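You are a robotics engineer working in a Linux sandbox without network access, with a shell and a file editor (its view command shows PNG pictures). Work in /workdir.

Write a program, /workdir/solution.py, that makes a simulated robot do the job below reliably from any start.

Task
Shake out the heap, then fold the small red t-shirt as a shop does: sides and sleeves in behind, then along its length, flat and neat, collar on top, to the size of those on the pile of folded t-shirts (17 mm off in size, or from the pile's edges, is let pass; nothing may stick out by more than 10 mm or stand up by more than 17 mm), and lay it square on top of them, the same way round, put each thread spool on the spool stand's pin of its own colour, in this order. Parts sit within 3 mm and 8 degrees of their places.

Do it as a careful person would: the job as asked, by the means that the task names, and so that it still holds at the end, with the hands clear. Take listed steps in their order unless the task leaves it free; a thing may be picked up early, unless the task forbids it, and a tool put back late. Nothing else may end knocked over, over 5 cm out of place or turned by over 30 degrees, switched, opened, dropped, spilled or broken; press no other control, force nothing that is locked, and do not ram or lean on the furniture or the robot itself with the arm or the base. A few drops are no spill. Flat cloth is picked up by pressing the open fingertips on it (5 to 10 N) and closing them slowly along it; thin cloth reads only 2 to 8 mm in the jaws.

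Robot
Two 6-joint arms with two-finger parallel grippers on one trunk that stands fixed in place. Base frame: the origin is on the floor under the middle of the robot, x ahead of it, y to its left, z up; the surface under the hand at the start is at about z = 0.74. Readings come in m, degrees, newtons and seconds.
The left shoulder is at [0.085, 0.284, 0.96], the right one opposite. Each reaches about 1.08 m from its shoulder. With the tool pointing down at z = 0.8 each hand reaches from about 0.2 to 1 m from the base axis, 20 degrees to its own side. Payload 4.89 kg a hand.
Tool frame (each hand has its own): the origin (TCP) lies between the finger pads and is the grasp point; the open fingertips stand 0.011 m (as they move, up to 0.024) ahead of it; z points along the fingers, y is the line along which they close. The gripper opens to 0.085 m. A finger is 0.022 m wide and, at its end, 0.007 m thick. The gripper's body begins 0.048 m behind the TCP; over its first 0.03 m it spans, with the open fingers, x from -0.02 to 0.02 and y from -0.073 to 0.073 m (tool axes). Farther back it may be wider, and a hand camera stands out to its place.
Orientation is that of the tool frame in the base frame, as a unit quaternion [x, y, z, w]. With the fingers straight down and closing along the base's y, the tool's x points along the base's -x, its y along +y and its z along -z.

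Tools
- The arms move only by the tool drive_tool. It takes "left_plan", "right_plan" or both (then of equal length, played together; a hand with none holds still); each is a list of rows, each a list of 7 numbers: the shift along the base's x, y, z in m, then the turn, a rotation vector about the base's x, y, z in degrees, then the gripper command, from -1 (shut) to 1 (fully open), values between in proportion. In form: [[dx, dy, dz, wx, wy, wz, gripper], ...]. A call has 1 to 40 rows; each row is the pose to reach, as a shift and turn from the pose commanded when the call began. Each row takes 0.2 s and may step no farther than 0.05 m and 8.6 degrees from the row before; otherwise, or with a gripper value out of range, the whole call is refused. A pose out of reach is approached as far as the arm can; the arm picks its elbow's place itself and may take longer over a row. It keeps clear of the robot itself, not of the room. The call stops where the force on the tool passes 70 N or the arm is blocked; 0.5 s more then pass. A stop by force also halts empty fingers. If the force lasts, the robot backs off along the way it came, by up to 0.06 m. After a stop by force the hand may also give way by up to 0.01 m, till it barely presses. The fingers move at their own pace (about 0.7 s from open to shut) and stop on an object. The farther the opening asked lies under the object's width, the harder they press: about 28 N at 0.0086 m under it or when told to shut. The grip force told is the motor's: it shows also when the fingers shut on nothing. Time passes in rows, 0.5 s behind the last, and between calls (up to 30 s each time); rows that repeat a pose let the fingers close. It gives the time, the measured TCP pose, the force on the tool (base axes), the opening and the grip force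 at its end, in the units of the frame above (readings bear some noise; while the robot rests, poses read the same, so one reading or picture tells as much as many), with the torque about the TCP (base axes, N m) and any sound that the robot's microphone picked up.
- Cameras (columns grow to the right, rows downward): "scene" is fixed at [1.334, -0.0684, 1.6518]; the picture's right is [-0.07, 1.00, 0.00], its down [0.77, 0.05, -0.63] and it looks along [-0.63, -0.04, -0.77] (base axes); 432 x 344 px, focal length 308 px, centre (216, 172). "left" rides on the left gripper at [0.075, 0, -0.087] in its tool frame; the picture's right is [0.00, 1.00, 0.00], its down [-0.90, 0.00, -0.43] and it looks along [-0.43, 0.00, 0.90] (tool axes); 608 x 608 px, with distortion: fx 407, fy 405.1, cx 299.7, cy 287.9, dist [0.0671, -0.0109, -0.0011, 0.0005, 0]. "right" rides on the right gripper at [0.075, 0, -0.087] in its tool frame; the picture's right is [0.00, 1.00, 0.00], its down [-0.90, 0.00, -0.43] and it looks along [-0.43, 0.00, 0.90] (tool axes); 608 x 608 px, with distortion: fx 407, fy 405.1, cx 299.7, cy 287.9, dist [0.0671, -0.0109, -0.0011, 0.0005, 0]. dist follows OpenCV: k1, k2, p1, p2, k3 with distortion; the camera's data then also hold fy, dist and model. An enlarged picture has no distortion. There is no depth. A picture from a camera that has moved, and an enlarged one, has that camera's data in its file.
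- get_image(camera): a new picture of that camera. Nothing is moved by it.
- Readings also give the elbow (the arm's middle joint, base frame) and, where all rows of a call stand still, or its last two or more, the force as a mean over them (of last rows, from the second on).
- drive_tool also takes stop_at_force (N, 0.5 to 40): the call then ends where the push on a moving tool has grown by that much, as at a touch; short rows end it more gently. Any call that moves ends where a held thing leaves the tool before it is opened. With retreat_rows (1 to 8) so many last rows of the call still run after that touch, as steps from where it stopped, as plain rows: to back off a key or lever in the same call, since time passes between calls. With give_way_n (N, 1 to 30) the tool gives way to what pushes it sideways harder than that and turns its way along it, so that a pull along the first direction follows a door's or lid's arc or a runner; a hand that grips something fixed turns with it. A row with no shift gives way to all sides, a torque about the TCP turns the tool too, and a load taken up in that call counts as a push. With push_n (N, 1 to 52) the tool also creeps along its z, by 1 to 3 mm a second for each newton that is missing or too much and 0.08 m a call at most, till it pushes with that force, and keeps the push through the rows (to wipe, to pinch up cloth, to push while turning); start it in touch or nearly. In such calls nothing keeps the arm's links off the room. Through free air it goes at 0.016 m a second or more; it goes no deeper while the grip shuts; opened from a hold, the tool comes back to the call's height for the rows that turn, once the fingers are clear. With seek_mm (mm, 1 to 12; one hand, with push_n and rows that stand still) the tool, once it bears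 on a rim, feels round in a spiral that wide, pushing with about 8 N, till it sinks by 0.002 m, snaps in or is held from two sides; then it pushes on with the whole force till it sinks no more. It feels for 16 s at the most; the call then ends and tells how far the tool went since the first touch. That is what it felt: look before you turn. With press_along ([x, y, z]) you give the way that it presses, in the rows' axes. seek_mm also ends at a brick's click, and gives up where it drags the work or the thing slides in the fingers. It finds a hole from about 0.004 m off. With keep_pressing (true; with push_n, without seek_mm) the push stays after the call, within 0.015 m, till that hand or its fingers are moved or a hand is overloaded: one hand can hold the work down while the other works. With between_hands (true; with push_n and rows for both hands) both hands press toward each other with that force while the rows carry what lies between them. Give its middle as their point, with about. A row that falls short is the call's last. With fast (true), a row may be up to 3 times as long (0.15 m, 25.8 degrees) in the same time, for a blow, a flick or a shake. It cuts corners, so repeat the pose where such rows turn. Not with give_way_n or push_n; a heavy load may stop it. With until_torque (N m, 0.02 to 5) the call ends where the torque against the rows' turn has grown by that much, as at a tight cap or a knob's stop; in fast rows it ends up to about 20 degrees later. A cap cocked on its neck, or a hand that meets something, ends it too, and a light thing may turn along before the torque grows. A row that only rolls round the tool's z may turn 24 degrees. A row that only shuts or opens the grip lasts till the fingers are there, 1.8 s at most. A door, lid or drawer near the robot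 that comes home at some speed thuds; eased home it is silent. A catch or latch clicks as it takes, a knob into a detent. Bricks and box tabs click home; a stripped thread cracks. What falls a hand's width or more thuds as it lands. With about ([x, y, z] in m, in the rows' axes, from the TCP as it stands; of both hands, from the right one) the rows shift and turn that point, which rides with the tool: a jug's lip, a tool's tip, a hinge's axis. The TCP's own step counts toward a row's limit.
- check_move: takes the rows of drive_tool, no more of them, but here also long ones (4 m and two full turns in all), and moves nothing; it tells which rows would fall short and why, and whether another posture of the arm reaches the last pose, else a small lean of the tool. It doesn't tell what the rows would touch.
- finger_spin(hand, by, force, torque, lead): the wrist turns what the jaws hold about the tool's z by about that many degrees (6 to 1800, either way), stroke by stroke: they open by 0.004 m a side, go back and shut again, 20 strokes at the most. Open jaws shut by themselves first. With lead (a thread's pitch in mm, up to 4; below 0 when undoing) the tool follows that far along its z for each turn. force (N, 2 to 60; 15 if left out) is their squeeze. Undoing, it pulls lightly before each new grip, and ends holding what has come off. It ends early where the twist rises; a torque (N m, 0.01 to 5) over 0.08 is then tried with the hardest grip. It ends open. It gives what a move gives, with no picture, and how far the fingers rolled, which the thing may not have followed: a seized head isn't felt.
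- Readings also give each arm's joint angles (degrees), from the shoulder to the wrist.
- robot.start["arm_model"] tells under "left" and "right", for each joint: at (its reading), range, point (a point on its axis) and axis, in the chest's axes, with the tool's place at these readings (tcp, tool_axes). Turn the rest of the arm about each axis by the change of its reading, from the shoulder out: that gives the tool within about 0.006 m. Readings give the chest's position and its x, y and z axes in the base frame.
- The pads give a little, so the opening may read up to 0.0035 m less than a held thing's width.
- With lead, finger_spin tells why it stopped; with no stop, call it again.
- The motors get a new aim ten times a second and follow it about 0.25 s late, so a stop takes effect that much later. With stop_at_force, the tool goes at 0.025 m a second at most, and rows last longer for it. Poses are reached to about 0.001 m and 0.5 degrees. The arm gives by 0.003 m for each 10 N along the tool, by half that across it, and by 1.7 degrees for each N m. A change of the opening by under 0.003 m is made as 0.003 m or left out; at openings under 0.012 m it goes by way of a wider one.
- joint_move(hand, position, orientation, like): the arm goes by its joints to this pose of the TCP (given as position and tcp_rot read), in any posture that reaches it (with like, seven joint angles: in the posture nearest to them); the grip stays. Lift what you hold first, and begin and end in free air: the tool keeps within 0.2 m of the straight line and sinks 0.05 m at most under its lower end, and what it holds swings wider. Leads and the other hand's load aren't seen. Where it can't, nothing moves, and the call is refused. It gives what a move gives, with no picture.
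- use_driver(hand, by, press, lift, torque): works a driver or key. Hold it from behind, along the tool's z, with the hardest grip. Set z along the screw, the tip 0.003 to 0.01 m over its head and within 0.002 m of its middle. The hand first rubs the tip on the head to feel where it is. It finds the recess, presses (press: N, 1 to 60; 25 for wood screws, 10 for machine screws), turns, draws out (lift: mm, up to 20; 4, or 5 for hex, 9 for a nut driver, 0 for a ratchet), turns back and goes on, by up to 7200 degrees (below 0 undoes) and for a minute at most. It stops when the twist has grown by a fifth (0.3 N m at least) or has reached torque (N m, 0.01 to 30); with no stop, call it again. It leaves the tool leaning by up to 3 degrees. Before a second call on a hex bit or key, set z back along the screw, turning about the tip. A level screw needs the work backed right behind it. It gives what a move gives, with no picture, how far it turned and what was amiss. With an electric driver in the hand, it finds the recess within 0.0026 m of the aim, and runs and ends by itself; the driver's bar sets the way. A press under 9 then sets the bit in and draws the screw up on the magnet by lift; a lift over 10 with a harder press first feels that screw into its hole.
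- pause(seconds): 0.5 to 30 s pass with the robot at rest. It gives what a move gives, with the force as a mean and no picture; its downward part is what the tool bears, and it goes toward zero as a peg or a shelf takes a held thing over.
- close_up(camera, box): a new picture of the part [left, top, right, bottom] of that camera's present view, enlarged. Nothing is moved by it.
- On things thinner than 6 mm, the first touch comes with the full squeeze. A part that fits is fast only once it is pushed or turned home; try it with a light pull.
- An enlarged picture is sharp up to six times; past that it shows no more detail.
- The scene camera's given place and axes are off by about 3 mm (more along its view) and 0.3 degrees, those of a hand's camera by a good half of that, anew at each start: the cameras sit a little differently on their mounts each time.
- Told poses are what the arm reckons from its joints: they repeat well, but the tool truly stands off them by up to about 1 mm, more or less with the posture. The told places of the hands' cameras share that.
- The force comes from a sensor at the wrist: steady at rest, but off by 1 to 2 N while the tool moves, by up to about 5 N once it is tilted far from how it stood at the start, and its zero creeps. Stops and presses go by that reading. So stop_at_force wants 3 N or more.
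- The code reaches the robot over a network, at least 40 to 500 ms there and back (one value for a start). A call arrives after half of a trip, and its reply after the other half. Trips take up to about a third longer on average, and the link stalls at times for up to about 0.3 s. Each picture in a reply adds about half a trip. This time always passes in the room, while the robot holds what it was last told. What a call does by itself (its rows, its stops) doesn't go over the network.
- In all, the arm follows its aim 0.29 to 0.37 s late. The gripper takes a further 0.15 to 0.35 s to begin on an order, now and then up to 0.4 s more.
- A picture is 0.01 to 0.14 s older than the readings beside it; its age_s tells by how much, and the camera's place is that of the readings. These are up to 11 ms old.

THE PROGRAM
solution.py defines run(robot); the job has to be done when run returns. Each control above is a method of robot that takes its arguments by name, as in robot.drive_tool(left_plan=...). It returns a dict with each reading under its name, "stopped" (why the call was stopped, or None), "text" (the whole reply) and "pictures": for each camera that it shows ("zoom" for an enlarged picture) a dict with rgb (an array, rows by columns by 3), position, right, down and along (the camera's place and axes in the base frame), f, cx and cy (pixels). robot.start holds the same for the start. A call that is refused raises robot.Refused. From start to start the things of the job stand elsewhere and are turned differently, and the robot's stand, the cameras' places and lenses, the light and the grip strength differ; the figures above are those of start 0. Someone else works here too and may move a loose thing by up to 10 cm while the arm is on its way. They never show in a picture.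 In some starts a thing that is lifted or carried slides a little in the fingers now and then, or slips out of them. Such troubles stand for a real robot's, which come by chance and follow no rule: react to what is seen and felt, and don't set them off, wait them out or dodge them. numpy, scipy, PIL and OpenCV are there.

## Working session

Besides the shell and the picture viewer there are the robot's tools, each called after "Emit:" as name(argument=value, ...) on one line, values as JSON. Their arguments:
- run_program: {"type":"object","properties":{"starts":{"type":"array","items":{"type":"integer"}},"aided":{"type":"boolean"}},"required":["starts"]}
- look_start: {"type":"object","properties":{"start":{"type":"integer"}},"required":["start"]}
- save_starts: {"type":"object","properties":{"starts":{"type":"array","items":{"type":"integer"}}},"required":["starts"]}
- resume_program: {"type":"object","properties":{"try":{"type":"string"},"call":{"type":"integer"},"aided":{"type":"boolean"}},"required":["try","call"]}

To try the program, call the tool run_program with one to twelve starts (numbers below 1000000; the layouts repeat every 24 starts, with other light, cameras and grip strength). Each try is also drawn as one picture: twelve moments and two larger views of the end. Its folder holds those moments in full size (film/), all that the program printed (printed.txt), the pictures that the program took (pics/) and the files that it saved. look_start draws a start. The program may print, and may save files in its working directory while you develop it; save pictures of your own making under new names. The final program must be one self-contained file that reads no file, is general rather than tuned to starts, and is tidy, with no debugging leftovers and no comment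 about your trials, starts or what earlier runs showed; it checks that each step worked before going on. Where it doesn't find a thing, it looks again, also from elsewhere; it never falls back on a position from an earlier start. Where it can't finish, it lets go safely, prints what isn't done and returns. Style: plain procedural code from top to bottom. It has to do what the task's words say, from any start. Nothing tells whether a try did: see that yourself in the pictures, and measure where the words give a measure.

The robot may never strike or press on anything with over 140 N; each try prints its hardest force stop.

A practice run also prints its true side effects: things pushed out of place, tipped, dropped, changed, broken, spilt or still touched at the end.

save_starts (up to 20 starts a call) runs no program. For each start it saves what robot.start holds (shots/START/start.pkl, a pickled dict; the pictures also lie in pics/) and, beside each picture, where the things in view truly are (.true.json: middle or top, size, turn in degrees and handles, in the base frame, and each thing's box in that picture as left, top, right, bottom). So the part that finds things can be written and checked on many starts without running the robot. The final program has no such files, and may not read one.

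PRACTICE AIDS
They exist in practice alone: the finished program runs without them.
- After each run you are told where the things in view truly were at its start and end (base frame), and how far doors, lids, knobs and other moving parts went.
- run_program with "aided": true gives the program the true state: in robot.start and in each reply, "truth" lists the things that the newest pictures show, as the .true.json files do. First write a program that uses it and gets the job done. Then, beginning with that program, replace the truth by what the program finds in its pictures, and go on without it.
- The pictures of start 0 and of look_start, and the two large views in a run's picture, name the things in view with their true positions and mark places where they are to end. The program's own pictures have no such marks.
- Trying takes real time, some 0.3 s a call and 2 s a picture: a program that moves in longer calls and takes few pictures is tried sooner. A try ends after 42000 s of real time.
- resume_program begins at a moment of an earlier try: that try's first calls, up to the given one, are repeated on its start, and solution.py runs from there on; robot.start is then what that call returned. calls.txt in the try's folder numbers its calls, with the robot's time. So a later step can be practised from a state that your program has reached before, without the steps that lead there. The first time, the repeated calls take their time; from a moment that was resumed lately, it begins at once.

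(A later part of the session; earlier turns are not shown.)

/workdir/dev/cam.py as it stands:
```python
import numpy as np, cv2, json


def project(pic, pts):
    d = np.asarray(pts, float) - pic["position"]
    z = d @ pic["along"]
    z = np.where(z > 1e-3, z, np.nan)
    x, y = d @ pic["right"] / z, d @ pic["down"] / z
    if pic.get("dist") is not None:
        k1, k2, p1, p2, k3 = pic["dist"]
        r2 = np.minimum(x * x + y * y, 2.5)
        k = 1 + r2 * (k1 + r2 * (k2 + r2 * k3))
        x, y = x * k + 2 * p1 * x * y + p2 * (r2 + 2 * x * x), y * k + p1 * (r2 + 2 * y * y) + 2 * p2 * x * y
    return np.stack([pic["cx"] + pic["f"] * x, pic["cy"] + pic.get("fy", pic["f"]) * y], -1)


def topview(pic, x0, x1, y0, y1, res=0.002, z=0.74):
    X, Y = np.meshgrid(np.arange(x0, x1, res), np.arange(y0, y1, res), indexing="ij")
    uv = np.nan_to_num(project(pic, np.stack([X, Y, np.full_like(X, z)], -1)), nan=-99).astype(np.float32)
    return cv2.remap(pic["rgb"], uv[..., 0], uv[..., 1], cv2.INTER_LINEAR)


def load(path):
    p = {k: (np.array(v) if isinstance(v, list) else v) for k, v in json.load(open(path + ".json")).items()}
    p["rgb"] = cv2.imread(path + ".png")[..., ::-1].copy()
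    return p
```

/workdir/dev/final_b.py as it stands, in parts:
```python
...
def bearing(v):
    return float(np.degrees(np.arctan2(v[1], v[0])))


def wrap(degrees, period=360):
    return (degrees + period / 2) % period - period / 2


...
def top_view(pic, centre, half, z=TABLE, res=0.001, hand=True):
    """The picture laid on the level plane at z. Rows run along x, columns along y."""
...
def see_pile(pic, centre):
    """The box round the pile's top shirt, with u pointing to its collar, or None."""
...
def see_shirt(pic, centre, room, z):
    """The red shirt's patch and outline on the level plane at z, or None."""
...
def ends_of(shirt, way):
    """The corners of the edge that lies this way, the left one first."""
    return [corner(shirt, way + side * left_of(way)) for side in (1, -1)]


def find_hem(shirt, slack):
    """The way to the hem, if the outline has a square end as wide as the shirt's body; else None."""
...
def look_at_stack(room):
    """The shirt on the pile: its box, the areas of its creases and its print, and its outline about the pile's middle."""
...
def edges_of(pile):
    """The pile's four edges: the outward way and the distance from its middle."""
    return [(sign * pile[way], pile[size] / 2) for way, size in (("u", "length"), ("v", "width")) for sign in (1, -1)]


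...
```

Emit:
run_program(starts=[76,85,101,102,103,104,105,106,107,108,110,111], aided=false)

```text
start 76: the program ran to its end; ended at 584 s after 255 calls; force stops 0; side effects: none; picture: runs/028_start76/film.png
truly, at the start (base frame, m): small red t-shirt middle [0.877, -0.44, 0.772], its own corners (two of the hem, then the upper outer ends) [[0.798, -0.43, 0.741], [0.871, -0.436, 0.741], [0.907, -0.547, 0.741], [0.837, -0.354, 0.741]], the middle of its top edge [0.955, -0.478, 0.745], 21% lying open; red thread spool middle [0.449, 0.214, 0.767], turned 82.0 degrees; orange thread spool middle [0.523, 0.13, 0.758], turned 138.0 degrees; yellow thread spool middle [0.523, 0.361, 0.752], turned -173.0 degrees; green thread spool middle [0.448, 0.169, 0.767], turned 11.0 degrees; blue thread spool middle [0.489, 0.345, 0.752], turned 171.0 degrees; purple thread spool middle [0.577, 0.296, 0.767], turned 90.0 degrees; black thread spool middle [0.507, 0.205, 0.767], turned 9.0 degrees; grey sewing board middle [0.605, 0.24, 0.744], turned -90.0 degrees; spool stand middle [0.697, 0.24, 0.77], turned -90.0 degrees
truly, at the end (base frame, m): small red t-shirt middle [0.542, -0.498, 0.793], its own corners (two of the hem, then the upper outer ends) [[0.648, -0.493, 0.786], [0.637, -0.527, 0.791], [0.578, -0.433, 0.788], [0.565, -0.551, 0.794]], the middle of its top edge [0.652, -0.525, 0.785], 26% lying open; red thread spool middle [0.657, 0.294, 0.781], turned 127.0 degrees; orange thread spool middle [0.657, 0.239, 0.781], turned 141.0 degrees; yellow thread spool middle [0.657, 0.186, 0.781], turned 172.0 degrees; green thread spool middle [0.697, 0.267, 0.781], turned 11.0 degrees; blue thread spool middle [0.697,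 0.213, 0.781], turned -153.0 degrees; purple thread spool middle [0.737, 0.295, 0.781], turned 90.0 degrees; black thread spool middle [0.737, 0.186, 0.781], turned 8.0 degrees; grey sewing board middle [0.605, 0.24, 0.744], turned -90.0 degrees; spool stand middle [0.697, 0.24, 0.77], turned -90.0 degrees; folded t-shirt middle [0.56, -0.503, 0.771], turned -99.0 degrees; folded t-shirt middle [0.569, -0.506, 0.75], turned -102.0 degrees
Done.

start 85: the program ran to its end; ended at 567 s after 232 calls; force stops 0; side effects: none; picture: runs/028_start85/film.png
truly, at the start (base frame, m): small red t-shirt middle [0.929, -0.276, 0.772], its own corners (two of the hem, then the upper outer ends) [[0.851, -0.262, 0.741], [0.923, -0.271, 0.741], [0.954, -0.384, 0.741], [0.894, -0.189, 0.741]], the middle of its top edge [1.006, -0.318, 0.745], 21% lying open; red thread spool middle [0.528, 0.39, 0.767], turned 23.0 degrees; orange thread spool middle [0.627, 0.334, 0.767], turned 90.0 degrees; yellow thread spool middle [0.588, 0.466, 0.767], turned 94.0 degrees; green thread spool middle [0.518, 0.334, 0.767], turned 90.0 degrees; blue thread spool middle [0.456, 0.467, 0.752], turned 97.0 degrees; purple thread spool middle [0.627, 0.446, 0.767], turned 90.0 degrees; black thread spool middle [0.573, 0.39, 0.767], turned 90.0 degrees; grey sewing board middle [0.655, 0.39, 0.744], turned -90.0 degrees; spool stand middle [0.747, 0.39, 0.77], turned -90.0 degrees; folded t-shirt middle [0.655, -0.317, 0.771], turned -119.0 degrees; folded t-shirt middle [0.663, -0.314, 0.75], turned -122.0 degrees
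truly, at the end (base frame, m): small red t-shirt middle [0.646, -0.312, 0.794], its own corners (two of the hem, then the upper outer ends) [[0.754, -0.337, 0.785], [0.716, -0.354, 0.786], [0.699, -0.277, 0.794], [0.652, -0.364, 0.802]], the middle of its top edge [0.744, -0.372, 0.783], 27% lying open; red thread spool middle [0.707, 0.444, 0.781], turned 24.0 degrees; orange thread spool middle [0.707, 0.39, 0.781], turned 90.0 degrees; yellow thread spool middle [0.707, 0.336, 0.781], turned 94.0 degrees; green thread spool middle [0.747, 0.417, 0.781], turned 90.0 degrees; blue thread spool middle [0.748, 0.363, 0.781], turned 116.0 degrees; purple thread spool middle [0.787, 0.444, 0.781], turned 90.0 degrees; black thread spool middle [0.787, 0.336, 0.781], turned 90.0 degrees; grey sewing board middle [0.655, 0.39, 0.744], turned -90.0 degrees; spool stand middle [0.747, 0.39, 0.77], turned -90.0 degrees; folded t-shirt middle [0.649, -0.315, 0.771], turned -119.0 degrees; folded t-shirt middle [0.663, -0.314, 0.75], turned -122.0 degrees
Done.

start 101: the program ran to its end; ended at 755 s after 304 calls; force stops 0; side effects: none; picture: runs/028_start101/film.png
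truly, at the start (base frame, m): small red t-shirt middle [0.797, -0.331, 0.772], its own corners (two of the hem, then the upper outer ends) [[0.72, -0.311, 0.741], [0.791, -0.326, 0.741], [0.814, -0.44, 0.741], [0.767, -0.241, 0.741]], the middle of its top edge [0.87, -0.378, 0.745], 21% lying open; red thread spool middle [0.341, 0.349, 0.767], turned 38.0 degrees; orange thread spool middle [0.475, 0.268, 0.752], turned -11.0 degrees; yellow thread spool middle [0.423, 0.446, 0.767], turned 90.0 degrees; green thread spool middle [0.316, 0.28, 0.752], turned 130.0 degrees; blue thread spool middle [0.345, 0.465, 0.767], turned -18.0 degrees; purple thread spool middle [0.477, 0.446, 0.767], turned 90.0 degrees; black thread spool middle [0.423, 0.39, 0.767], turned 90.0 degrees; grey sewing board middle [0.505, 0.39, 0.744], turned -90.0 degrees; spool stand middle [0.597, 0.39, 0.77], turned -90.0 degrees; folded t-shirt middle [0.52, -0.34, 0.771], turned -81.0 degrees; folded t-shirt middle [0.531, -0.329, 0.75], turned -84.0 degrees
truly, at the end (base frame, m): small red t-shirt middle [0.515, -0.339, 0.794], its own corners (two of the hem, then the upper outer ends) [[0.626, -0.278, 0.786], [0.598, -0.324, 0.79], [0.534, -0.297, 0.8], [0.531, -0.328, 0.794]], the middle of its top edge [0.626, -0.338, 0.783], 27% lying open; red thread spool middle [0.557, 0.443, 0.781], turned -51.0 degrees; orange thread spool middle [0.557, 0.389, 0.781], turned -36.0 degrees; yellow thread spool middle [0.558, 0.336, 0.781], turned 90.0 degrees; green thread spool middle [0.598, 0.417, 0.781], turned 108.0 degrees; blue thread spool middle [0.597, 0.363, 0.781], turned 72.0 degrees; purple thread spool middle [0.637, 0.444, 0.781], turned 90.0 degrees; black thread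 spool middle [0.637, 0.335, 0.781], turned 90.0 degrees; folded t-shirt middle [0.52, -0.34, 0.771], turned -81.0 degrees; grey sewing board middle [0.505, 0.39, 0.744], turned -90.0 degrees; spool stand middle [0.597, 0.39, 0.77], turned -90.0 degrees; folded t-shirt middle [0.531, -0.329, 0.75], turned -84.0 degrees
Done.

start 102: the program ran to its end; ended at 644 s after 250 calls; force stops 0; side effects: none; picture: runs/028_start102/film.png
truly, at the start (base frame, m): small red t-shirt middle [0.943, -0.499, 0.772], its own corners (two of the hem, then the upper outer ends) [[0.864, -0.505, 0.741], [0.936, -0.495, 0.741], [0.994, -0.596, 0.741], [0.886, -0.423, 0.741]], the middle of its top edge [1.027, -0.52, 0.745], 20% lying open; red thread spool middle [0.461, 0.191, 0.752], turned 87.0 degrees; orange thread spool middle [0.658, 0.131, 0.752], turned -173.0 degrees; yellow thread spool middle [0.573, 0.296, 0.767], turned 90.0 degrees; green thread spool middle [0.543, 0.167, 0.767], turned 170.0 degrees; blue thread spool middle [0.529, 0.257, 0.767], turned 102.0 degrees; purple thread spool middle [0.611, 0.311, 0.767], turned -93.0 degrees; black thread spool middle [0.573, 0.24, 0.767], turned 90.0 degrees; grey sewing board middle [0.655, 0.24, 0.744], turned -90.0 degrees; spool stand middle [0.747, 0.24, 0.77], turned -90.0 degrees; folded t-shirt middle [0.639, -0.467, 0.771], turned -96.0 degrees; folded t-shirt middle [0.649, -0.469, 0.75], turned -99.0 degrees
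truly, at the end (base frame, m): small red t-shirt middle [0.634, -0.465, 0.794], its own corners (two of the hem, then the upper outer ends) [[0.723, -0.453, 0.787], [0.721, -0.484, 0.794], [0.658, -0.42, 0.791], [0.675, -0.529, 0.799]], the middle of its top edge [0.745, -0.485, 0.783], 27% lying open; red thread spool middle [0.707, 0.294, 0.781], turned -72.0 degrees; orange thread spool middle [0.707, 0.24, 0.781], turned 177.0 degrees; yellow thread spool middle [0.707, 0.186, 0.781], turned 89.0 degrees; green thread spool middle [0.747, 0.267, 0.781], turned 170.0 degrees; blue thread spool middle [0.747, 0.213, 0.781], turned 103.0 degrees; purple thread spool middle [0.787, 0.294, 0.781], turned -93.0 degrees; black thread spool middle [0.787, 0.186, 0.781], turned 90.0 degrees; grey sewing board middle [0.655, 0.24, 0.744], turned -90.0 degrees; spool stand middle [0.747, 0.24, 0.77], turned -90.0 degrees; folded t-shirt middle [0.639, -0.467, 0.771], turned -96.0 degrees; folded t-shirt middle [0.649, -0.469, 0.75], turned -99.0 degrees
Done.

start 103: the program ran to its end; ended at 516 s after 242 calls; force stops 0; side effects: none; picture: runs/028_start103/film.png
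truly, at the start (base frame, m): small red t-shirt middle [0.772, -0.478, 0.772], its own corners (two of the hem, then the upper outer ends) [[0.693, -0.472, 0.741], [0.766, -0.474, 0.741], [0.808, -0.583, 0.741], [0.728, -0.395, 0.741]], the middle of its top edge [0.852, -0.512, 0.745], 21% lying open; red thread spool middle [0.385, 0.273, 0.767], turned -91.0 degrees; orange thread spool middle [0.554, 0.161, 0.758], turned -13.0 degrees; yellow thread spool middle [0.423, 0.346, 0.767], turned 90.0 degrees; green thread spool middle [0.377, 0.17, 0.752], turned -173.0 degrees; blue thread spool middle [0.346, 0.346, 0.767], turned -46.0 degrees; purple thread spool middle [0.477, 0.405, 0.752], turned 3.0 degrees; black thread spool middle [0.439, 0.275, 0.767], turned 169.0 degrees; spool stand middle [0.597, 0.29, 0.77], turned -90.0 degrees; grey sewing board middle [0.505, 0.29, 0.744], turned -90.0 degrees; folded t-shirt middle [0.449, -0.45, 0.771], turned -108.0 degrees
truly, at the end (base frame, m): small red t-shirt middle [0.437, -0.448, 0.793], its own corners (two of the hem, then the upper outer ends) [[0.524, -0.461, 0.786], [0.512, -0.487, 0.786], [0.47, -0.428, 0.793], [0.467, -0.513, 0.802]], the middle of its top edge [0.545, -0.481, 0.783], 29% lying open; red thread spool middle [0.557, 0.343, 0.781], turned -91.0 degrees; orange thread spool middle [0.556, 0.29, 0.781], turned -12.0 degrees; yellow thread spool middle [0.557, 0.237, 0.781], turned 90.0 degrees; green thread spool middle [0.596, 0.317, 0.781], turned 103.0 degrees; blue thread spool middle [0.597, 0.263, 0.781], turned -45.0 degrees; purple thread spool middle [0.637, 0.344, 0.781], turned -152.0 degrees; black thread spool middle [0.637, 0.236, 0.781], turned 170.0 degrees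; folded t-shirt middle [0.449, -0.45, 0.771], turned -108.0 degrees; grey sewing board middle [0.505, 0.29, 0.744], turned -90.0 degrees; spool stand middle [0.597, 0.29, 0.77], turned -90.0 degrees; folded t-shirt middle [0.459, -0.448, 0.75], turned -111.0 degrees
Done.

start 104: the program ran to its end; ended at 1720 s after 674 calls; force stops 0; side effects: none; picture: runs/028_start104/film.png
truly, at the start (base frame, m): small red t-shirt middle [1.026, -0.41, 0.772], its own corners (two of the hem, then the upper outer ends) [[0.951, -0.437, 0.741], [1.019, -0.409, 0.741], [1.101, -0.491, 0.741], [0.952, -0.351, 0.741]], the middle of its top edge [1.113, -0.409, 0.745], 20% lying open; red thread spool middle [0.546, 0.28, 0.767], turned 31.0 degrees; orange thread spool middle [0.682, 0.164, 0.758], turned -25.0 degrees; yellow thread spool middle [0.632, 0.368, 0.767], turned -9.0 degrees; green thread spool middle [0.541, 0.213, 0.767], turned 66.0 degrees; blue thread spool middle [0.564, 0.333, 0.767], turned 93.0 degrees; purple thread spool middle [0.677, 0.346, 0.767], turned 90.0 degrees; black thread spool middle [0.622, 0.269, 0.767], turned 128.0 degrees; grey sewing board middle [0.705, 0.29, 0.744], turned -90.0 degrees; spool stand middle [0.797, 0.29, 0.77], turned -90.0 degrees; folded t-shirt middle [0.666, -0.422, 0.771], turned -107.0 degrees; folded t-shirt middle [0.675, -0.421, 0.75], turned -109.0 degrees
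truly, at the end (base frame, m): small red t-shirt middle [0.658, -0.419, 0.794], its own corners (two of the hem, then the upper outer ends) [[0.762, -0.423, 0.786], [0.737, -0.438, 0.788], [0.707, -0.369, 0.794], [0.679, -0.479, 0.802]], the middle of its top edge [0.764, -0.449, 0.783], 27% lying open; red thread spool middle [0.758, 0.344, 0.781], turned 31.0 degrees; orange thread spool middle [0.758, 0.291, 0.781], turned -26.0 degrees; yellow thread spool middle [0.757, 0.236, 0.781], turned -9.0 degrees; green thread spool middle [0.798, 0.317, 0.781], turned 66.0 degrees; blue thread spool middle [0.797, 0.263, 0.781], turned 93.0 degrees; purple thread spool middle [0.837, 0.344, 0.781], turned 90.0 degrees; black thread spool middle [0.837, 0.236, 0.781], turned 128.0 degrees; grey sewing board middle [0.705, 0.29, 0.744], turned -90.0 degrees; spool stand middle [0.797, 0.29, 0.77], turned -90.0 degrees; folded t-shirt middle [0.666, -0.422, 0.771], turned -107.0 degrees; folded t-shirt middle [0.675, -0.421, 0.75], turned -109.0 degrees
Done.

start 105: the program ran to its end; ended at 564 s after 233 calls; force stops 0; side effects: none; picture: runs/028_start105/film.png
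truly, at the start (base frame, m): small red t-shirt middle [0.846, -0.639, 0.772], its own corners (two of the hem, then the upper outer ends) [[0.767, -0.635, 0.741], [0.84, -0.635, 0.741], [0.885, -0.742, 0.741], [0.8, -0.556, 0.741]], the middle of its top edge [0.927, -0.67, 0.745], 21% lying open; red thread spool middle [0.36, 0.137, 0.752], turned 94.0 degrees; orange thread spool middle [0.579, 0.014, 0.758], turned 126.0 degrees; yellow thread spool middle [0.473, 0.196, 0.767], turned 90.0 degrees; green thread spool middle [0.404, 0.089, 0.767], turned -138.0 degrees; blue thread spool middle [0.415, 0.224, 0.767], turned -48.0 degrees; purple thread spool middle [0.527, 0.196, 0.767], turned 90.0 degrees; black thread spool middle [0.484, 0.112, 0.767], turned -101.0 degrees; grey sewing board middle [0.555, 0.14, 0.744], turned -90.0 degrees; spool stand middle [0.647, 0.14, 0.77], turned -90.0 degrees; folded t-shirt middle [0.52, -0.608, 0.771], turned -66.0 degrees; folded t-shirt middle [0.528, -0.601, 0.75], turned -69.0 degrees
truly, at the end (base frame, m): small red t-shirt middle [0.512, -0.612, 0.793], its own corners (two of the hem, then the upper outer ends) [[0.595, -0.547, 0.786], [0.594, -0.575, 0.787], [0.522, -0.552, 0.797], [0.563, -0.646, 0.802]], the middle of its top edge [0.628, -0.583, 0.783], 28% lying open; red thread spool middle [0.606, 0.194, 0.781], turned 58.0 degrees; orange thread spool middle [0.607, 0.14, 0.781], turned 127.0 degrees; yellow thread spool middle [0.608, 0.086, 0.781], turned 90.0 degrees; green thread spool middle [0.648, 0.167, 0.781], turned -142.0 degrees; blue thread spool middle [0.647, 0.113, 0.781], turned -47.0 degrees; purple thread spool middle [0.687, 0.194, 0.781], turned 90.0 degrees; black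 thread spool middle [0.687, 0.086, 0.781], turned -103.0 degrees; folded t-shirt middle [0.52, -0.608, 0.771], turned -66.0 degrees; grey sewing board middle [0.555, 0.14, 0.744], turned -90.0 degrees; spool stand middle [0.647, 0.14, 0.77], turned -90.0 degrees; folded t-shirt middle [0.528, -0.601, 0.75], turned -69.0 degrees
Done.

start 106: the program ran to its end; ended at 595 s after 269 calls; force stops 0; side effects: none; picture: runs/028_start106/film.png
truly, at the start (base frame, m): small red t-shirt middle [0.926, -0.414, 0.772], its own corners (two of the hem, then the upper outer ends) [[0.848, -0.427, 0.741], [0.919, -0.412, 0.741], [0.985, -0.508, 0.741], [0.864, -0.343, 0.741]], the middle of its top edge [1.012, -0.429, 0.745], 21% lying open; red thread spool middle [0.468, 0.34, 0.767], turned 90.0 degrees; orange thread spool middle [0.517, 0.215, 0.758], turned 126.0 degrees; yellow thread spool middle [0.523, 0.455, 0.752], turned -170.0 degrees; green thread spool middle [0.43, 0.222, 0.752], turned -18.0 degrees; blue thread spool middle [0.481, 0.398, 0.767], turned -97.0 degrees; purple thread spool middle [0.577, 0.396, 0.767], turned 90.0 degrees; black thread spool middle [0.514, 0.29, 0.767], turned -142.0 degrees; grey sewing board middle [0.605, 0.34, 0.744], turned -90.0 degrees; spool stand middle [0.697, 0.34, 0.77], turned -90.0 degrees
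truly, at the end (base frame, m): small red t-shirt middle [0.566, -0.365, 0.793], its own corners (two of the hem, then the upper outer ends) [[0.674, -0.315, 0.786], [0.65, -0.357, 0.788], [0.578, -0.306, 0.793], [0.61, -0.403, 0.801]], the middle of its top edge [0.679, -0.357, 0.783], 27% lying open; red thread spool middle [0.657, 0.394, 0.781], turned 90.0 degrees; orange thread spool middle [0.657, 0.34, 0.781], turned 126.0 degrees; yellow thread spool middle [0.658, 0.286, 0.781], turned -35.0 degrees; green thread spool middle [0.697, 0.367, 0.781], turned -38.0 degrees; blue thread spool middle [0.698, 0.313, 0.781], turned -97.0 degrees; purple thread spool middle [0.737, 0.394, 0.781], turned 90.0 degrees; black thread spool middle [0.737, 0.286, 0.781], turned -142.0 degrees; grey sewing board middle [0.605, 0.34, 0.744], turned -90.0 degrees; spool stand middle [0.697, 0.34, 0.77], turned -90.0 degrees; folded t-shirt middle [0.577, -0.367, 0.771], turned -82.0 degrees; folded t-shirt middle [0.589, -0.357, 0.75], turned -85.0 degrees
Done.

start 107: the program ran to its end; ended at 596 s after 277 calls; force stops 0; side effects: none; picture: runs/028_start107/film.png
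truly, at the start (base frame, m): small red t-shirt middle [1.0, -0.393, 0.772], its own corners (two of the hem, then the upper outer ends) [[0.926, -0.42, 0.741], [0.993, -0.392, 0.741], [1.076, -0.474, 0.741], [0.926, -0.335, 0.741]], the middle of its top edge [1.087, -0.391, 0.745], 21% lying open; red thread spool middle [0.568, 0.34, 0.767], turned 90.0 degrees; orange thread spool middle [0.657, 0.226, 0.752], turned -178.0 degrees; yellow thread spool middle [0.623, 0.396, 0.767], turned 90.0 degrees; green thread spool middle [0.568, 0.284, 0.767], turned 90.0 degrees; blue thread spool middle [0.545, 0.388, 0.767], turned 173.0 degrees; purple thread spool middle [0.681, 0.412, 0.767], turned 26.0 degrees; black thread spool middle [0.623, 0.34, 0.767], turned 90.0 degrees; grey sewing board middle [0.705, 0.34, 0.744], turned -90.0 degrees; spool stand middle [0.797, 0.34, 0.77], turned -90.0 degrees; folded t-shirt middle [0.649, -0.409, 0.771], turned -92.0 degrees; folded t-shirt middle [0.659, -0.408, 0.75], turned -95.0 degrees
truly, at the end (base frame, m): small red t-shirt middle [0.646, -0.409, 0.794], its own corners (two of the hem, then the upper outer ends) [[0.752, -0.381, 0.786], [0.727, -0.422, 0.787], [0.689, -0.357, 0.794], [0.7, -0.468, 0.798]], the middle of its top edge [0.761, -0.425, 0.783], 27% lying open; red thread spool middle [0.763, 0.4, 0.781], turned 91.0 degrees; orange thread spool middle [0.759, 0.345, 0.781], turned 74.0 degrees; yellow thread spool middle [0.757, 0.292, 0.781], turned 87.0 degrees; green thread spool middle [0.801, 0.371, 0.781], turned 90.0 degrees; blue thread spool middle [0.798, 0.317, 0.781], turned -179.0 degrees; purple thread spool middle [0.843, 0.395, 0.781], turned -107.0 degrees; black thread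 spool middle [0.836, 0.288, 0.781], turned 87.0 degrees; grey sewing board middle [0.705, 0.34, 0.744], turned -90.0 degrees; spool stand middle [0.799, 0.343, 0.77], turned -93.0 degrees; folded t-shirt middle [0.649, -0.409, 0.771], turned -92.0 degrees; folded t-shirt middle [0.659, -0.408, 0.75], turned -95.0 degrees
Done.

start 108: the program ran to its end; ended at 610 s after 258 calls; force stops 0; side effects: none; picture: runs/028_start108/film.png
truly, at the start (base frame, m): small red t-shirt middle [0.983, -0.452, 0.772], its own corners (two of the hem, then the upper outer ends) [[0.905, -0.466, 0.741], [0.976, -0.45, 0.741], [1.043, -0.545, 0.741], [0.92, -0.382, 0.741]], the middle of its top edge [1.069, -0.466, 0.745], 21% lying open; red thread spool middle [0.518, 0.24, 0.767], turned 90.0 degrees; orange thread spool middle [0.63, 0.123, 0.752], turned -171.0 degrees; yellow thread spool middle [0.573, 0.296, 0.767], turned 90.0 degrees; green thread spool middle [0.489, 0.128, 0.752], turned 162.0 degrees; blue thread spool middle [0.518, 0.296, 0.767], turned 90.0 degrees; purple thread spool middle [0.613, 0.359, 0.752], turned -172.0 degrees; black thread spool middle [0.573, 0.24, 0.767], turned 90.0 degrees; grey sewing board middle [0.655, 0.24, 0.744], turned -90.0 degrees; spool stand middle [0.747, 0.24, 0.77], turned -90.0 degrees
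truly, at the end (base frame, m): small red t-shirt middle [0.612, -0.501, 0.795], its own corners (two of the hem, then the upper outer ends) [[0.713, -0.487, 0.786], [0.702, -0.541, 0.785], [0.634, -0.449, 0.791], [0.65, -0.568, 0.801]], the middle of its top edge [0.728, -0.513, 0.783], 27% lying open; red thread spool middle [0.707, 0.294, 0.781], turned 90.0 degrees; orange thread spool middle [0.707, 0.24, 0.781], turned -78.0 degrees; yellow thread spool middle [0.708, 0.186, 0.781], turned 90.0 degrees; green thread spool middle [0.747, 0.267, 0.781], turned -150.0 degrees; blue thread spool middle [0.748, 0.212, 0.781], turned 90.0 degrees; purple thread spool middle [0.787, 0.294, 0.781], turned 138.0 degrees; black thread spool middle [0.787, 0.186, 0.781], turned 90.0 degrees; grey sewing board middle [0.655, 0.24, 0.744], turned -90.0 degrees; spool stand middle [0.747, 0.24, 0.77], turned -90.0 degrees; folded t-shirt middle [0.627, -0.501, 0.771], turned -96.0 degrees; folded t-shirt middle [0.637, -0.504, 0.75], turned -98.0 degrees
Done.

start 110: the program ran to its end; ended at 542 s after 242 calls; force stops 0; side effects: none; picture: runs/028_start110/film.png
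truly, at the start (base frame, m): small red t-shirt middle [0.919, -0.44, 0.772], its own corners (two of the hem, then the upper outer ends) [[0.841, -0.427, 0.741], [0.913, -0.435, 0.741], [0.946, -0.547, 0.741], [0.882, -0.353, 0.741]], the middle of its top edge [0.996, -0.48, 0.745], 20% lying open; red thread spool middle [0.468, 0.29, 0.767], turned 90.0 degrees; orange thread spool middle [0.639, 0.177, 0.758], turned -144.0 degrees; yellow thread spool middle [0.514, 0.373, 0.767], turned -163.0 degrees; green thread spool middle [0.476, 0.175, 0.752], turned 2.0 degrees; blue thread spool middle [0.465, 0.372, 0.767], turned -82.0 degrees; purple thread spool middle [0.577, 0.346, 0.767], turned 90.0 degrees; black thread spool middle [0.523, 0.29, 0.767], turned 90.0 degrees; grey sewing board middle [0.605, 0.29, 0.744], turned -90.0 degrees; spool stand middle [0.697, 0.29, 0.77], turned -90.0 degrees; folded t-shirt middle [0.546, -0.468, 0.771], turned -83.0 degrees; folded t-shirt middle [0.557, -0.458, 0.75], turned -85.0 degrees
truly, at the end (base frame, m): small red t-shirt middle [0.539, -0.465, 0.794], its own corners (two of the hem, then the upper outer ends) [[0.638, -0.415, 0.786], [0.635, -0.448, 0.786], [0.566, -0.401, 0.797], [0.561, -0.495, 0.801]], the middle of its top edge [0.648, -0.474, 0.786], 26% lying open; red thread spool middle [0.657, 0.344, 0.781], turned 90.0 degrees; orange thread spool middle [0.657, 0.29, 0.781], turned -144.0 degrees; yellow thread spool middle [0.657, 0.236, 0.781], turned -163.0 degrees; green thread spool middle [0.697, 0.317, 0.781], turned -70.0 degrees; blue thread spool middle [0.697, 0.264, 0.781], turned -81.0 degrees; purple thread spool middle [0.737, 0.344, 0.781], turned 90.0 degrees; black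 thread spool middle [0.737, 0.237, 0.781], turned 90.0 degrees; grey sewing board middle [0.605, 0.29, 0.744], turned -90.0 degrees; folded t-shirt middle [0.538, -0.463, 0.771], turned -81.0 degrees; spool stand middle [0.697, 0.29, 0.77], turned -90.0 degrees; folded t-shirt middle [0.557, -0.458, 0.75], turned -85.0 degrees
Done.

start 111: the program ran to its end; ended at 566 s after 253 calls; force stops 0; side effects: none; picture: runs/028_start111/film.png
truly, at the start (base frame, m): small red t-shirt middle [1.02, -0.431, 0.772], its own corners (two of the hem, then the upper outer ends) [[0.941, -0.419, 0.741], [1.014, -0.427, 0.741], [1.048, -0.538, 0.741], [0.982, -0.345, 0.741]], the middle of its top edge [1.097, -0.471, 0.745], 21% lying open; red thread spool middle [0.526, 0.217, 0.758], turned 36.0 degrees; orange thread spool middle [0.721, 0.171, 0.758], turned 58.0 degrees; yellow thread spool middle [0.623, 0.346, 0.767], turned 90.0 degrees; green thread spool middle [0.587, 0.221, 0.767], turned 129.0 degrees; blue thread spool middle [0.509, 0.399, 0.752], turned -128.0 degrees; purple thread spool middle [0.677, 0.346, 0.767], turned 90.0 degrees; black thread spool middle [0.623, 0.29, 0.767], turned 90.0 degrees; grey sewing board middle [0.705, 0.29, 0.744], turned -90.0 degrees; spool stand middle [0.797, 0.29, 0.77], turned -90.0 degrees; folded t-shirt middle [0.689, -0.467, 0.771], turned -113.0 degrees
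truly, at the end (base frame, m): small red t-shirt middle [0.683, -0.463, 0.794], its own corners (two of the hem, then the upper outer ends) [[0.816, -0.46, 0.785], [0.775, -0.511, 0.789], [0.718, -0.432, 0.794], [0.692, -0.488, 0.797]], the middle of its top edge [0.779, -0.51, 0.792], 26% lying open; red thread spool middle [0.757, 0.343, 0.781], turned 36.0 degrees; orange thread spool middle [0.757, 0.289, 0.781], turned 73.0 degrees; yellow thread spool middle [0.756, 0.236, 0.781], turned 90.0 degrees; green thread spool middle [0.797, 0.316, 0.781], turned 130.0 degrees; blue thread spool middle [0.797, 0.263, 0.781], turned 107.0 degrees; purple thread spool middle [0.837, 0.344, 0.781], turned 90.0 degrees; black thread spool middle [0.837, 0.236, 0.781], turned 90.0 degrees; grey sewing board middle [0.705, 0.29, 0.744], turned -90.0 degrees; spool stand middle [0.797, 0.29, 0.77], turned -90.0 degrees; folded t-shirt middle [0.689, -0.467, 0.771], turned -113.0 degrees; folded t-shirt middle [0.698, -0.462, 0.75], turned -115.0 degrees
Done.
```

```bash
cd /workdir; python3 dev/judge.py 028; for d in runs/028_*; do echo -n "${d#runs/028_start}:$(ls $d/pics/*_left.png | wc -l) "; done
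```

```text
101 pile 217x179 shirt 231x178 turn -0.1 over [9, 5, -3, 4] creases 0 looks 2 pics 26
102 pile 218x179 shirt 230x180 turn -1.0 over [9, 3, -2, 2] creases 0 looks 2 pics 18
103 pile 218x179 shirt 232x192 turn 0.5 over [3, 10, 5, 8] creases 0 looks 2 pics 18
104 pile 218x179 shirt 230x177 turn 0.7 over [6, 6, 0, -1] creases 0 looks 2 pics 85
105 pile 219x181 shirt 236x181 turn -2.2 over [13, 7, -3, 7] creases 0 looks 2 pics 19
106 pile 216x178 shirt 230x178 turn 0.2 over [5, 10, 4, -3] creases 0 looks 2 pics 18
107 pile 220x180 shirt 233x182 turn -1.7 over [10, 4, -1, 4] creases 0 looks 2 pics 18
108 pile 219x180 shirt 236x179 turn 1.3 over [6, 11, -2, 2] creases 0 looks 2 pics 18
110 pile 219x181 shirt 229x187 turn 0.5 over [6, 4, -2, 7] creases 0 looks 6 pics 22
111 pile 216x178 shirt 220x183 turn 1.0 over [5, -2, 3, 3] creases 7 looks 2 pics 18
t76 pile 218x179 shirt 224x178 turn 2.3 over [-2, 7, -1, -3] creases 10 looks 3 pics 19
t85 pile 219x180 shirt 230x176 turn -0.4 over [4, 7, -2, 0] creases 0 looks 3 pics 20
101:37 102:39 103:37 104:33 105:35 106:44 107:46 108:39 110:35 111:40 76:39 85:35 
```

View /workdir/view/j.png

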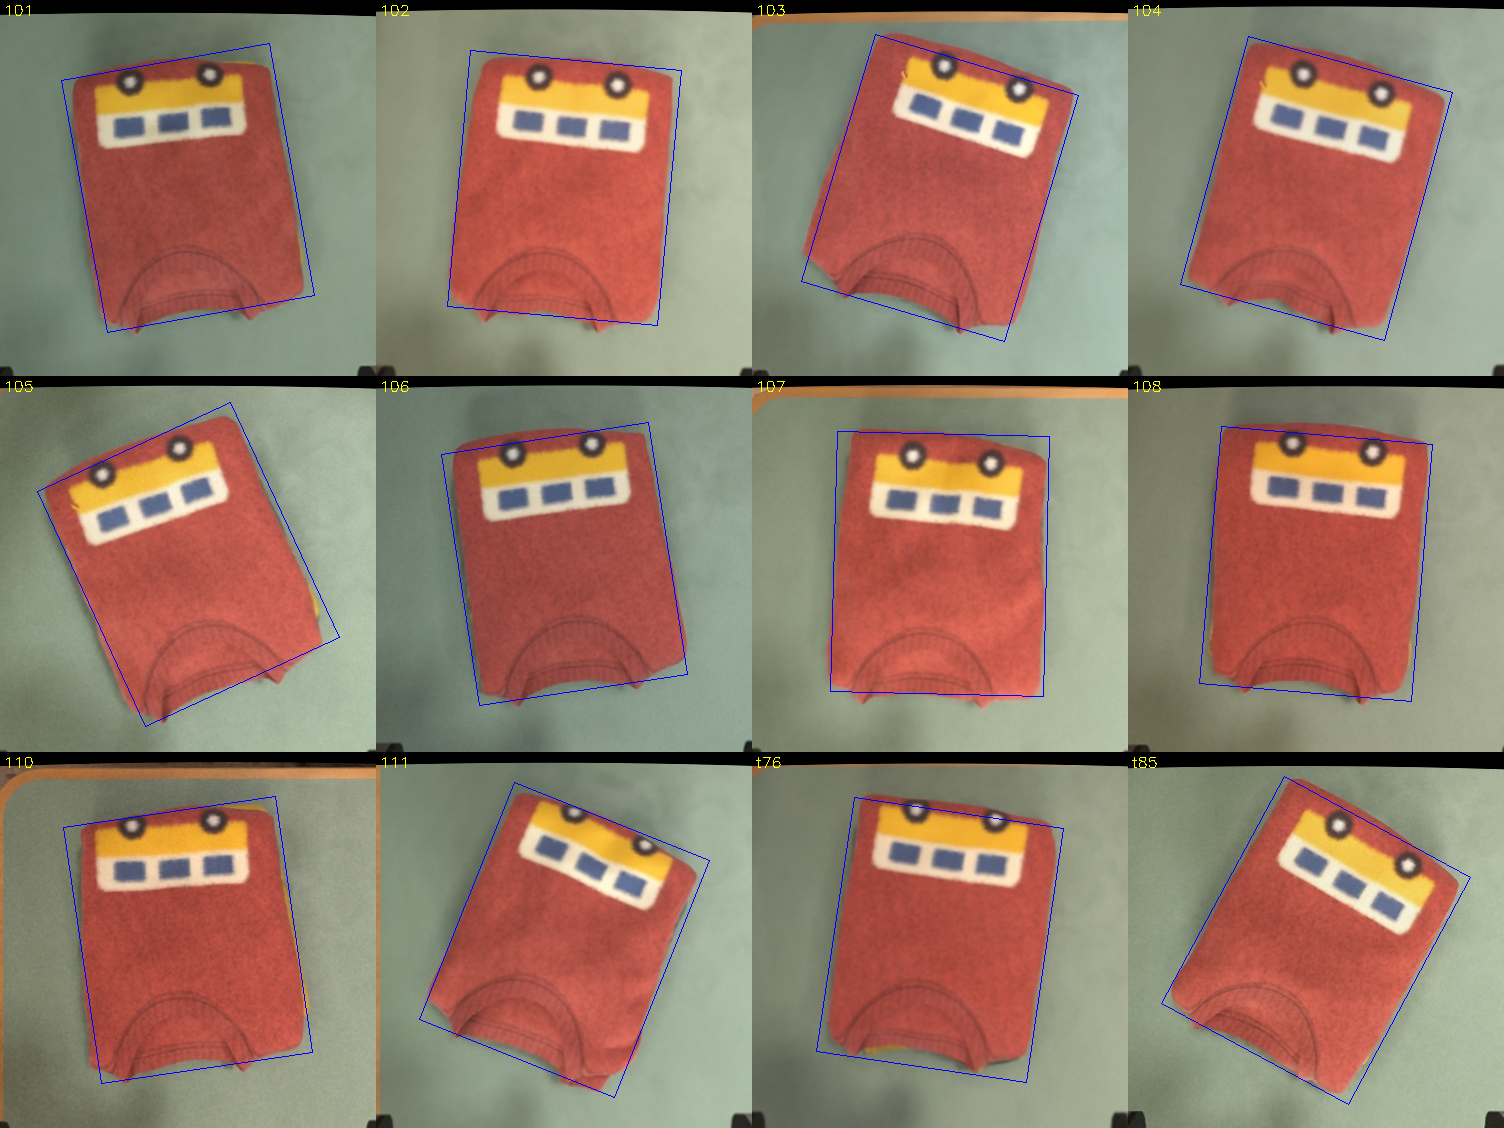

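```bash
cd /workdir; python3 -B - <<'E'
import sys,glob; sys.path[:0]=['/workdir/dev','/workdir']
import numpy as np, cv2, solution as S
from cam import load
ims=[]
for s,a in ((104,4),(101,4)):
    for f in sorted(glob.glob('runs/028_start%d/pics/*_right.png'%s),key=lambda f:int(f.split('/')[-1].split('_')[0]))[a:]:
        p=load(f[:-4]); h=p['position'][2]-0.74
        c=p['position'][:2]+p['along'][:2]/-p['along'][2]*h-[0.18*h,0]
        im=cv2.resize(S.top_view(p,c,0.32,0.745,0.002)['rgb'],(128,128),interpolation=cv2.INTER_AREA); cv2.putText(im,'%d %s'%(s,f.split('/')[-1][:3]),(2,10),0,0.35,(255,255,0),1); ims.append(im[...,::-1])
while len(ims)%14: ims.append(ims[0]*0)
cv2.imwrite('view/q.png',np.vstack([np.hstack(ims[i:i+14]) for i in range(0,len(ims),14)]))
ims=[]
for s in (107,106,111):
    for f in sorted(glob.glob('runs/028_start%d/pics/*_left.png'%s))[1:]:
        p=load(f[:-4]); h=p['position'][2]-0.74
        if h<0.4: continue
        c=p['position'][:2]+p['along'][:2]/-p['along'][2]*h-[0.1,0]
        im=cv2.resize(S.top_view(p,c,0.22,0.765,0.001)['rgb'],(170,170),interpolation=cv2.INTER_AREA); cv2.putText(im,'%d %s'%(s,f.split('/')[-1][:3]),(2,10),0,0.35,(255,255,0),1); ims.append(im[...,::-1])
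while len(ims)%10: ims.append(ims[0]*0)
cv2.imwrite('view/q2.png',np.vstack([np.hstack(ims[i:i+10]) for i in range(0,len(ims),10)]))
E
```

```text
(no output)
```

View /workdir/view/q.png

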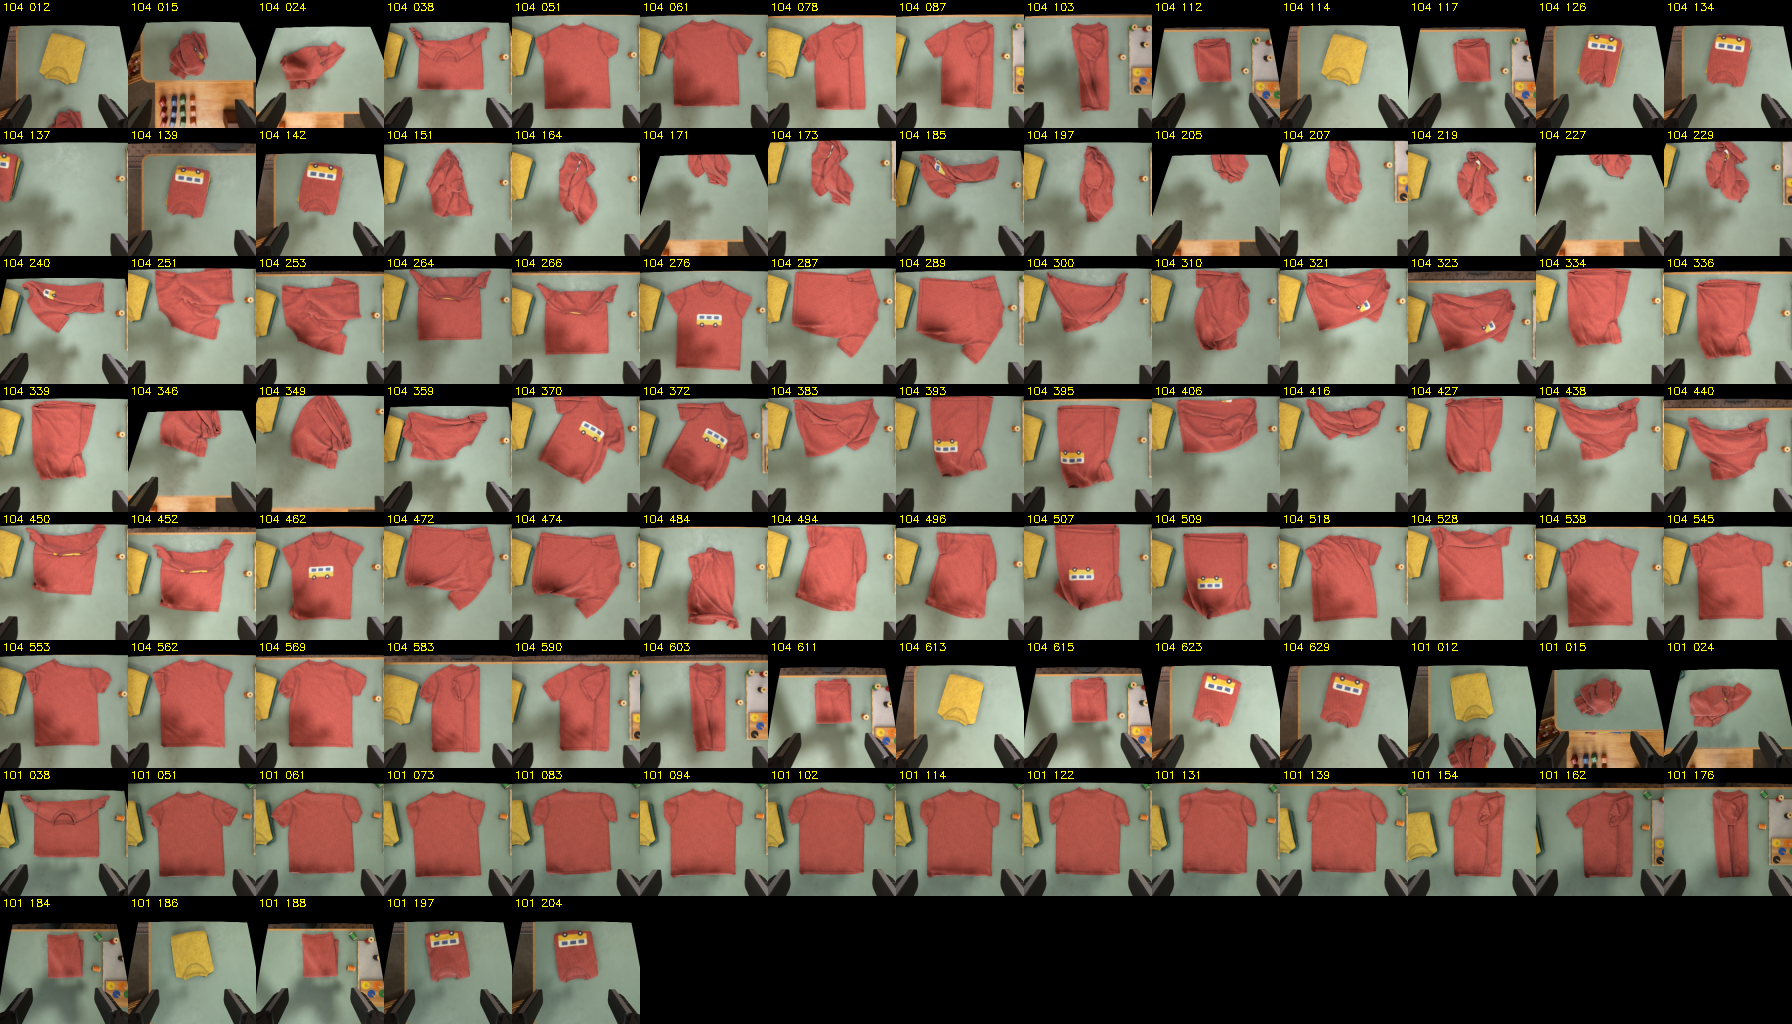

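View /workdir/view/q2.png

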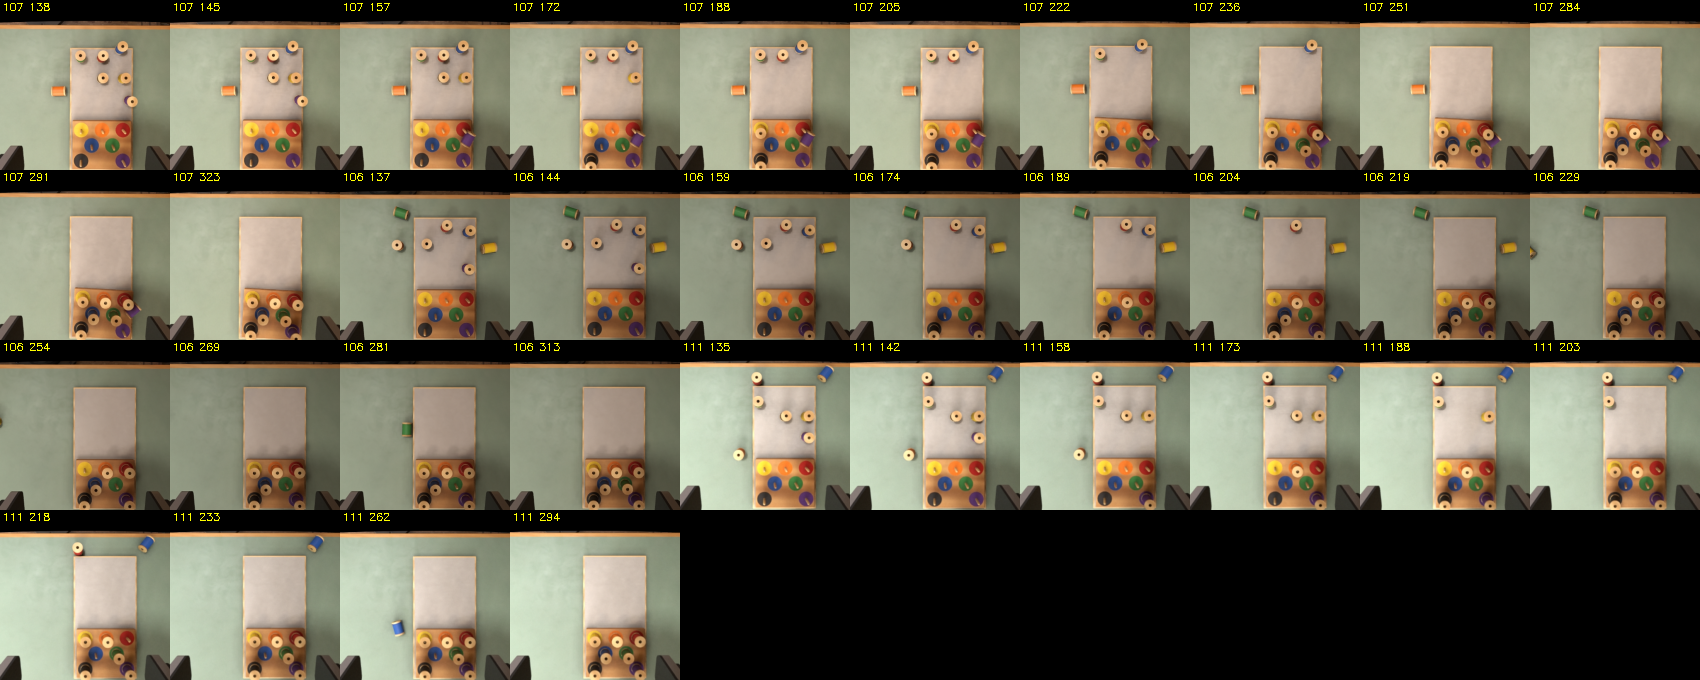

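```bash
cd /workdir; python3 -B - <<'E'
import sys,glob; sys.path[:0]=['/workdir/dev','/workdir']
import numpy as np, cv2, solution as S
from cam import load
d='runs/028_start104/pics/%03d_right'
room=dict(near=0.48,low=[0,-2]); c=np.array([0.66,-0.42])
pile=S.see_pile(load(d%114),c)
for k in (126,134):
    sh=S.see_shirt(load(d%k),c,room,S.PILE+0.014); S.look_at_shirt=lambda *a:sh; st=S.look_at_stack(dict(stack=pile))
    print(k,'%dx%d'%(st['length']*1e3,st['width']*1e3),'turn %.1f'%S.wrap(S.bearing(st['u'])-S.bearing(pile['u'])),[round(((st['edge']@w).max()-r)*1e3) for w,r in S.edges_of(pile)],round(st['creases']*1e6))
ims=[cv2.resize(S.top_view(load(d%134),c,0.18,0.796)['rgb'],(360,360))]
for k in (289,474,372,395):
    sh=S.see_shirt(load(d%k),(0.68,-0.07),room,0.743)
    r=[(s,None if (h:=S.find_hem(sh,s)) is None else round(S.bearing(h))) for s in (0.019,0.023,0.027,0.032,0.04)]
    print(k,round(sh['area'],3),sh['print'],r); im=sh['rgb'].copy(); h=S.find_hem(sh,0.04)
    if h is not None:
        for p in S.ends_of(sh,h): q=(p-sh['origin'])*1000; cv2.circle(im,(int(q[1]),int(q[0])),8,(0,0,255),2)
    ims.append(cv2.resize(im,(360,360),interpolation=cv2.INTER_AREA))
cv2.imwrite('view/q.png',np.hstack(ims)[...,::-1])
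E
```

```text
126 233x167 turn 5.5 [12, 9, -9, -4] 89
134 230x176 turn 8.8 [13, 5, 2, -1] 0
289 0.139 None [(0.019, None), (0.023, -98), (0.027, -98), (0.032, -98), (0.04, -98)]
474 0.139 None [(0.019, -100), (0.023, -100), (0.027, -100), (0.032, -100), (0.04, -100)]
372 0.126 [ 0.85740158 -0.51464796] [(0.019, None), (0.023, None), (0.027, None), (0.032, -28), (0.04, -28)]
395 0.101 None [(0.019, -178), (0.023, -178), (0.027, -178), (0.032, -178), (0.04, -178)]
```

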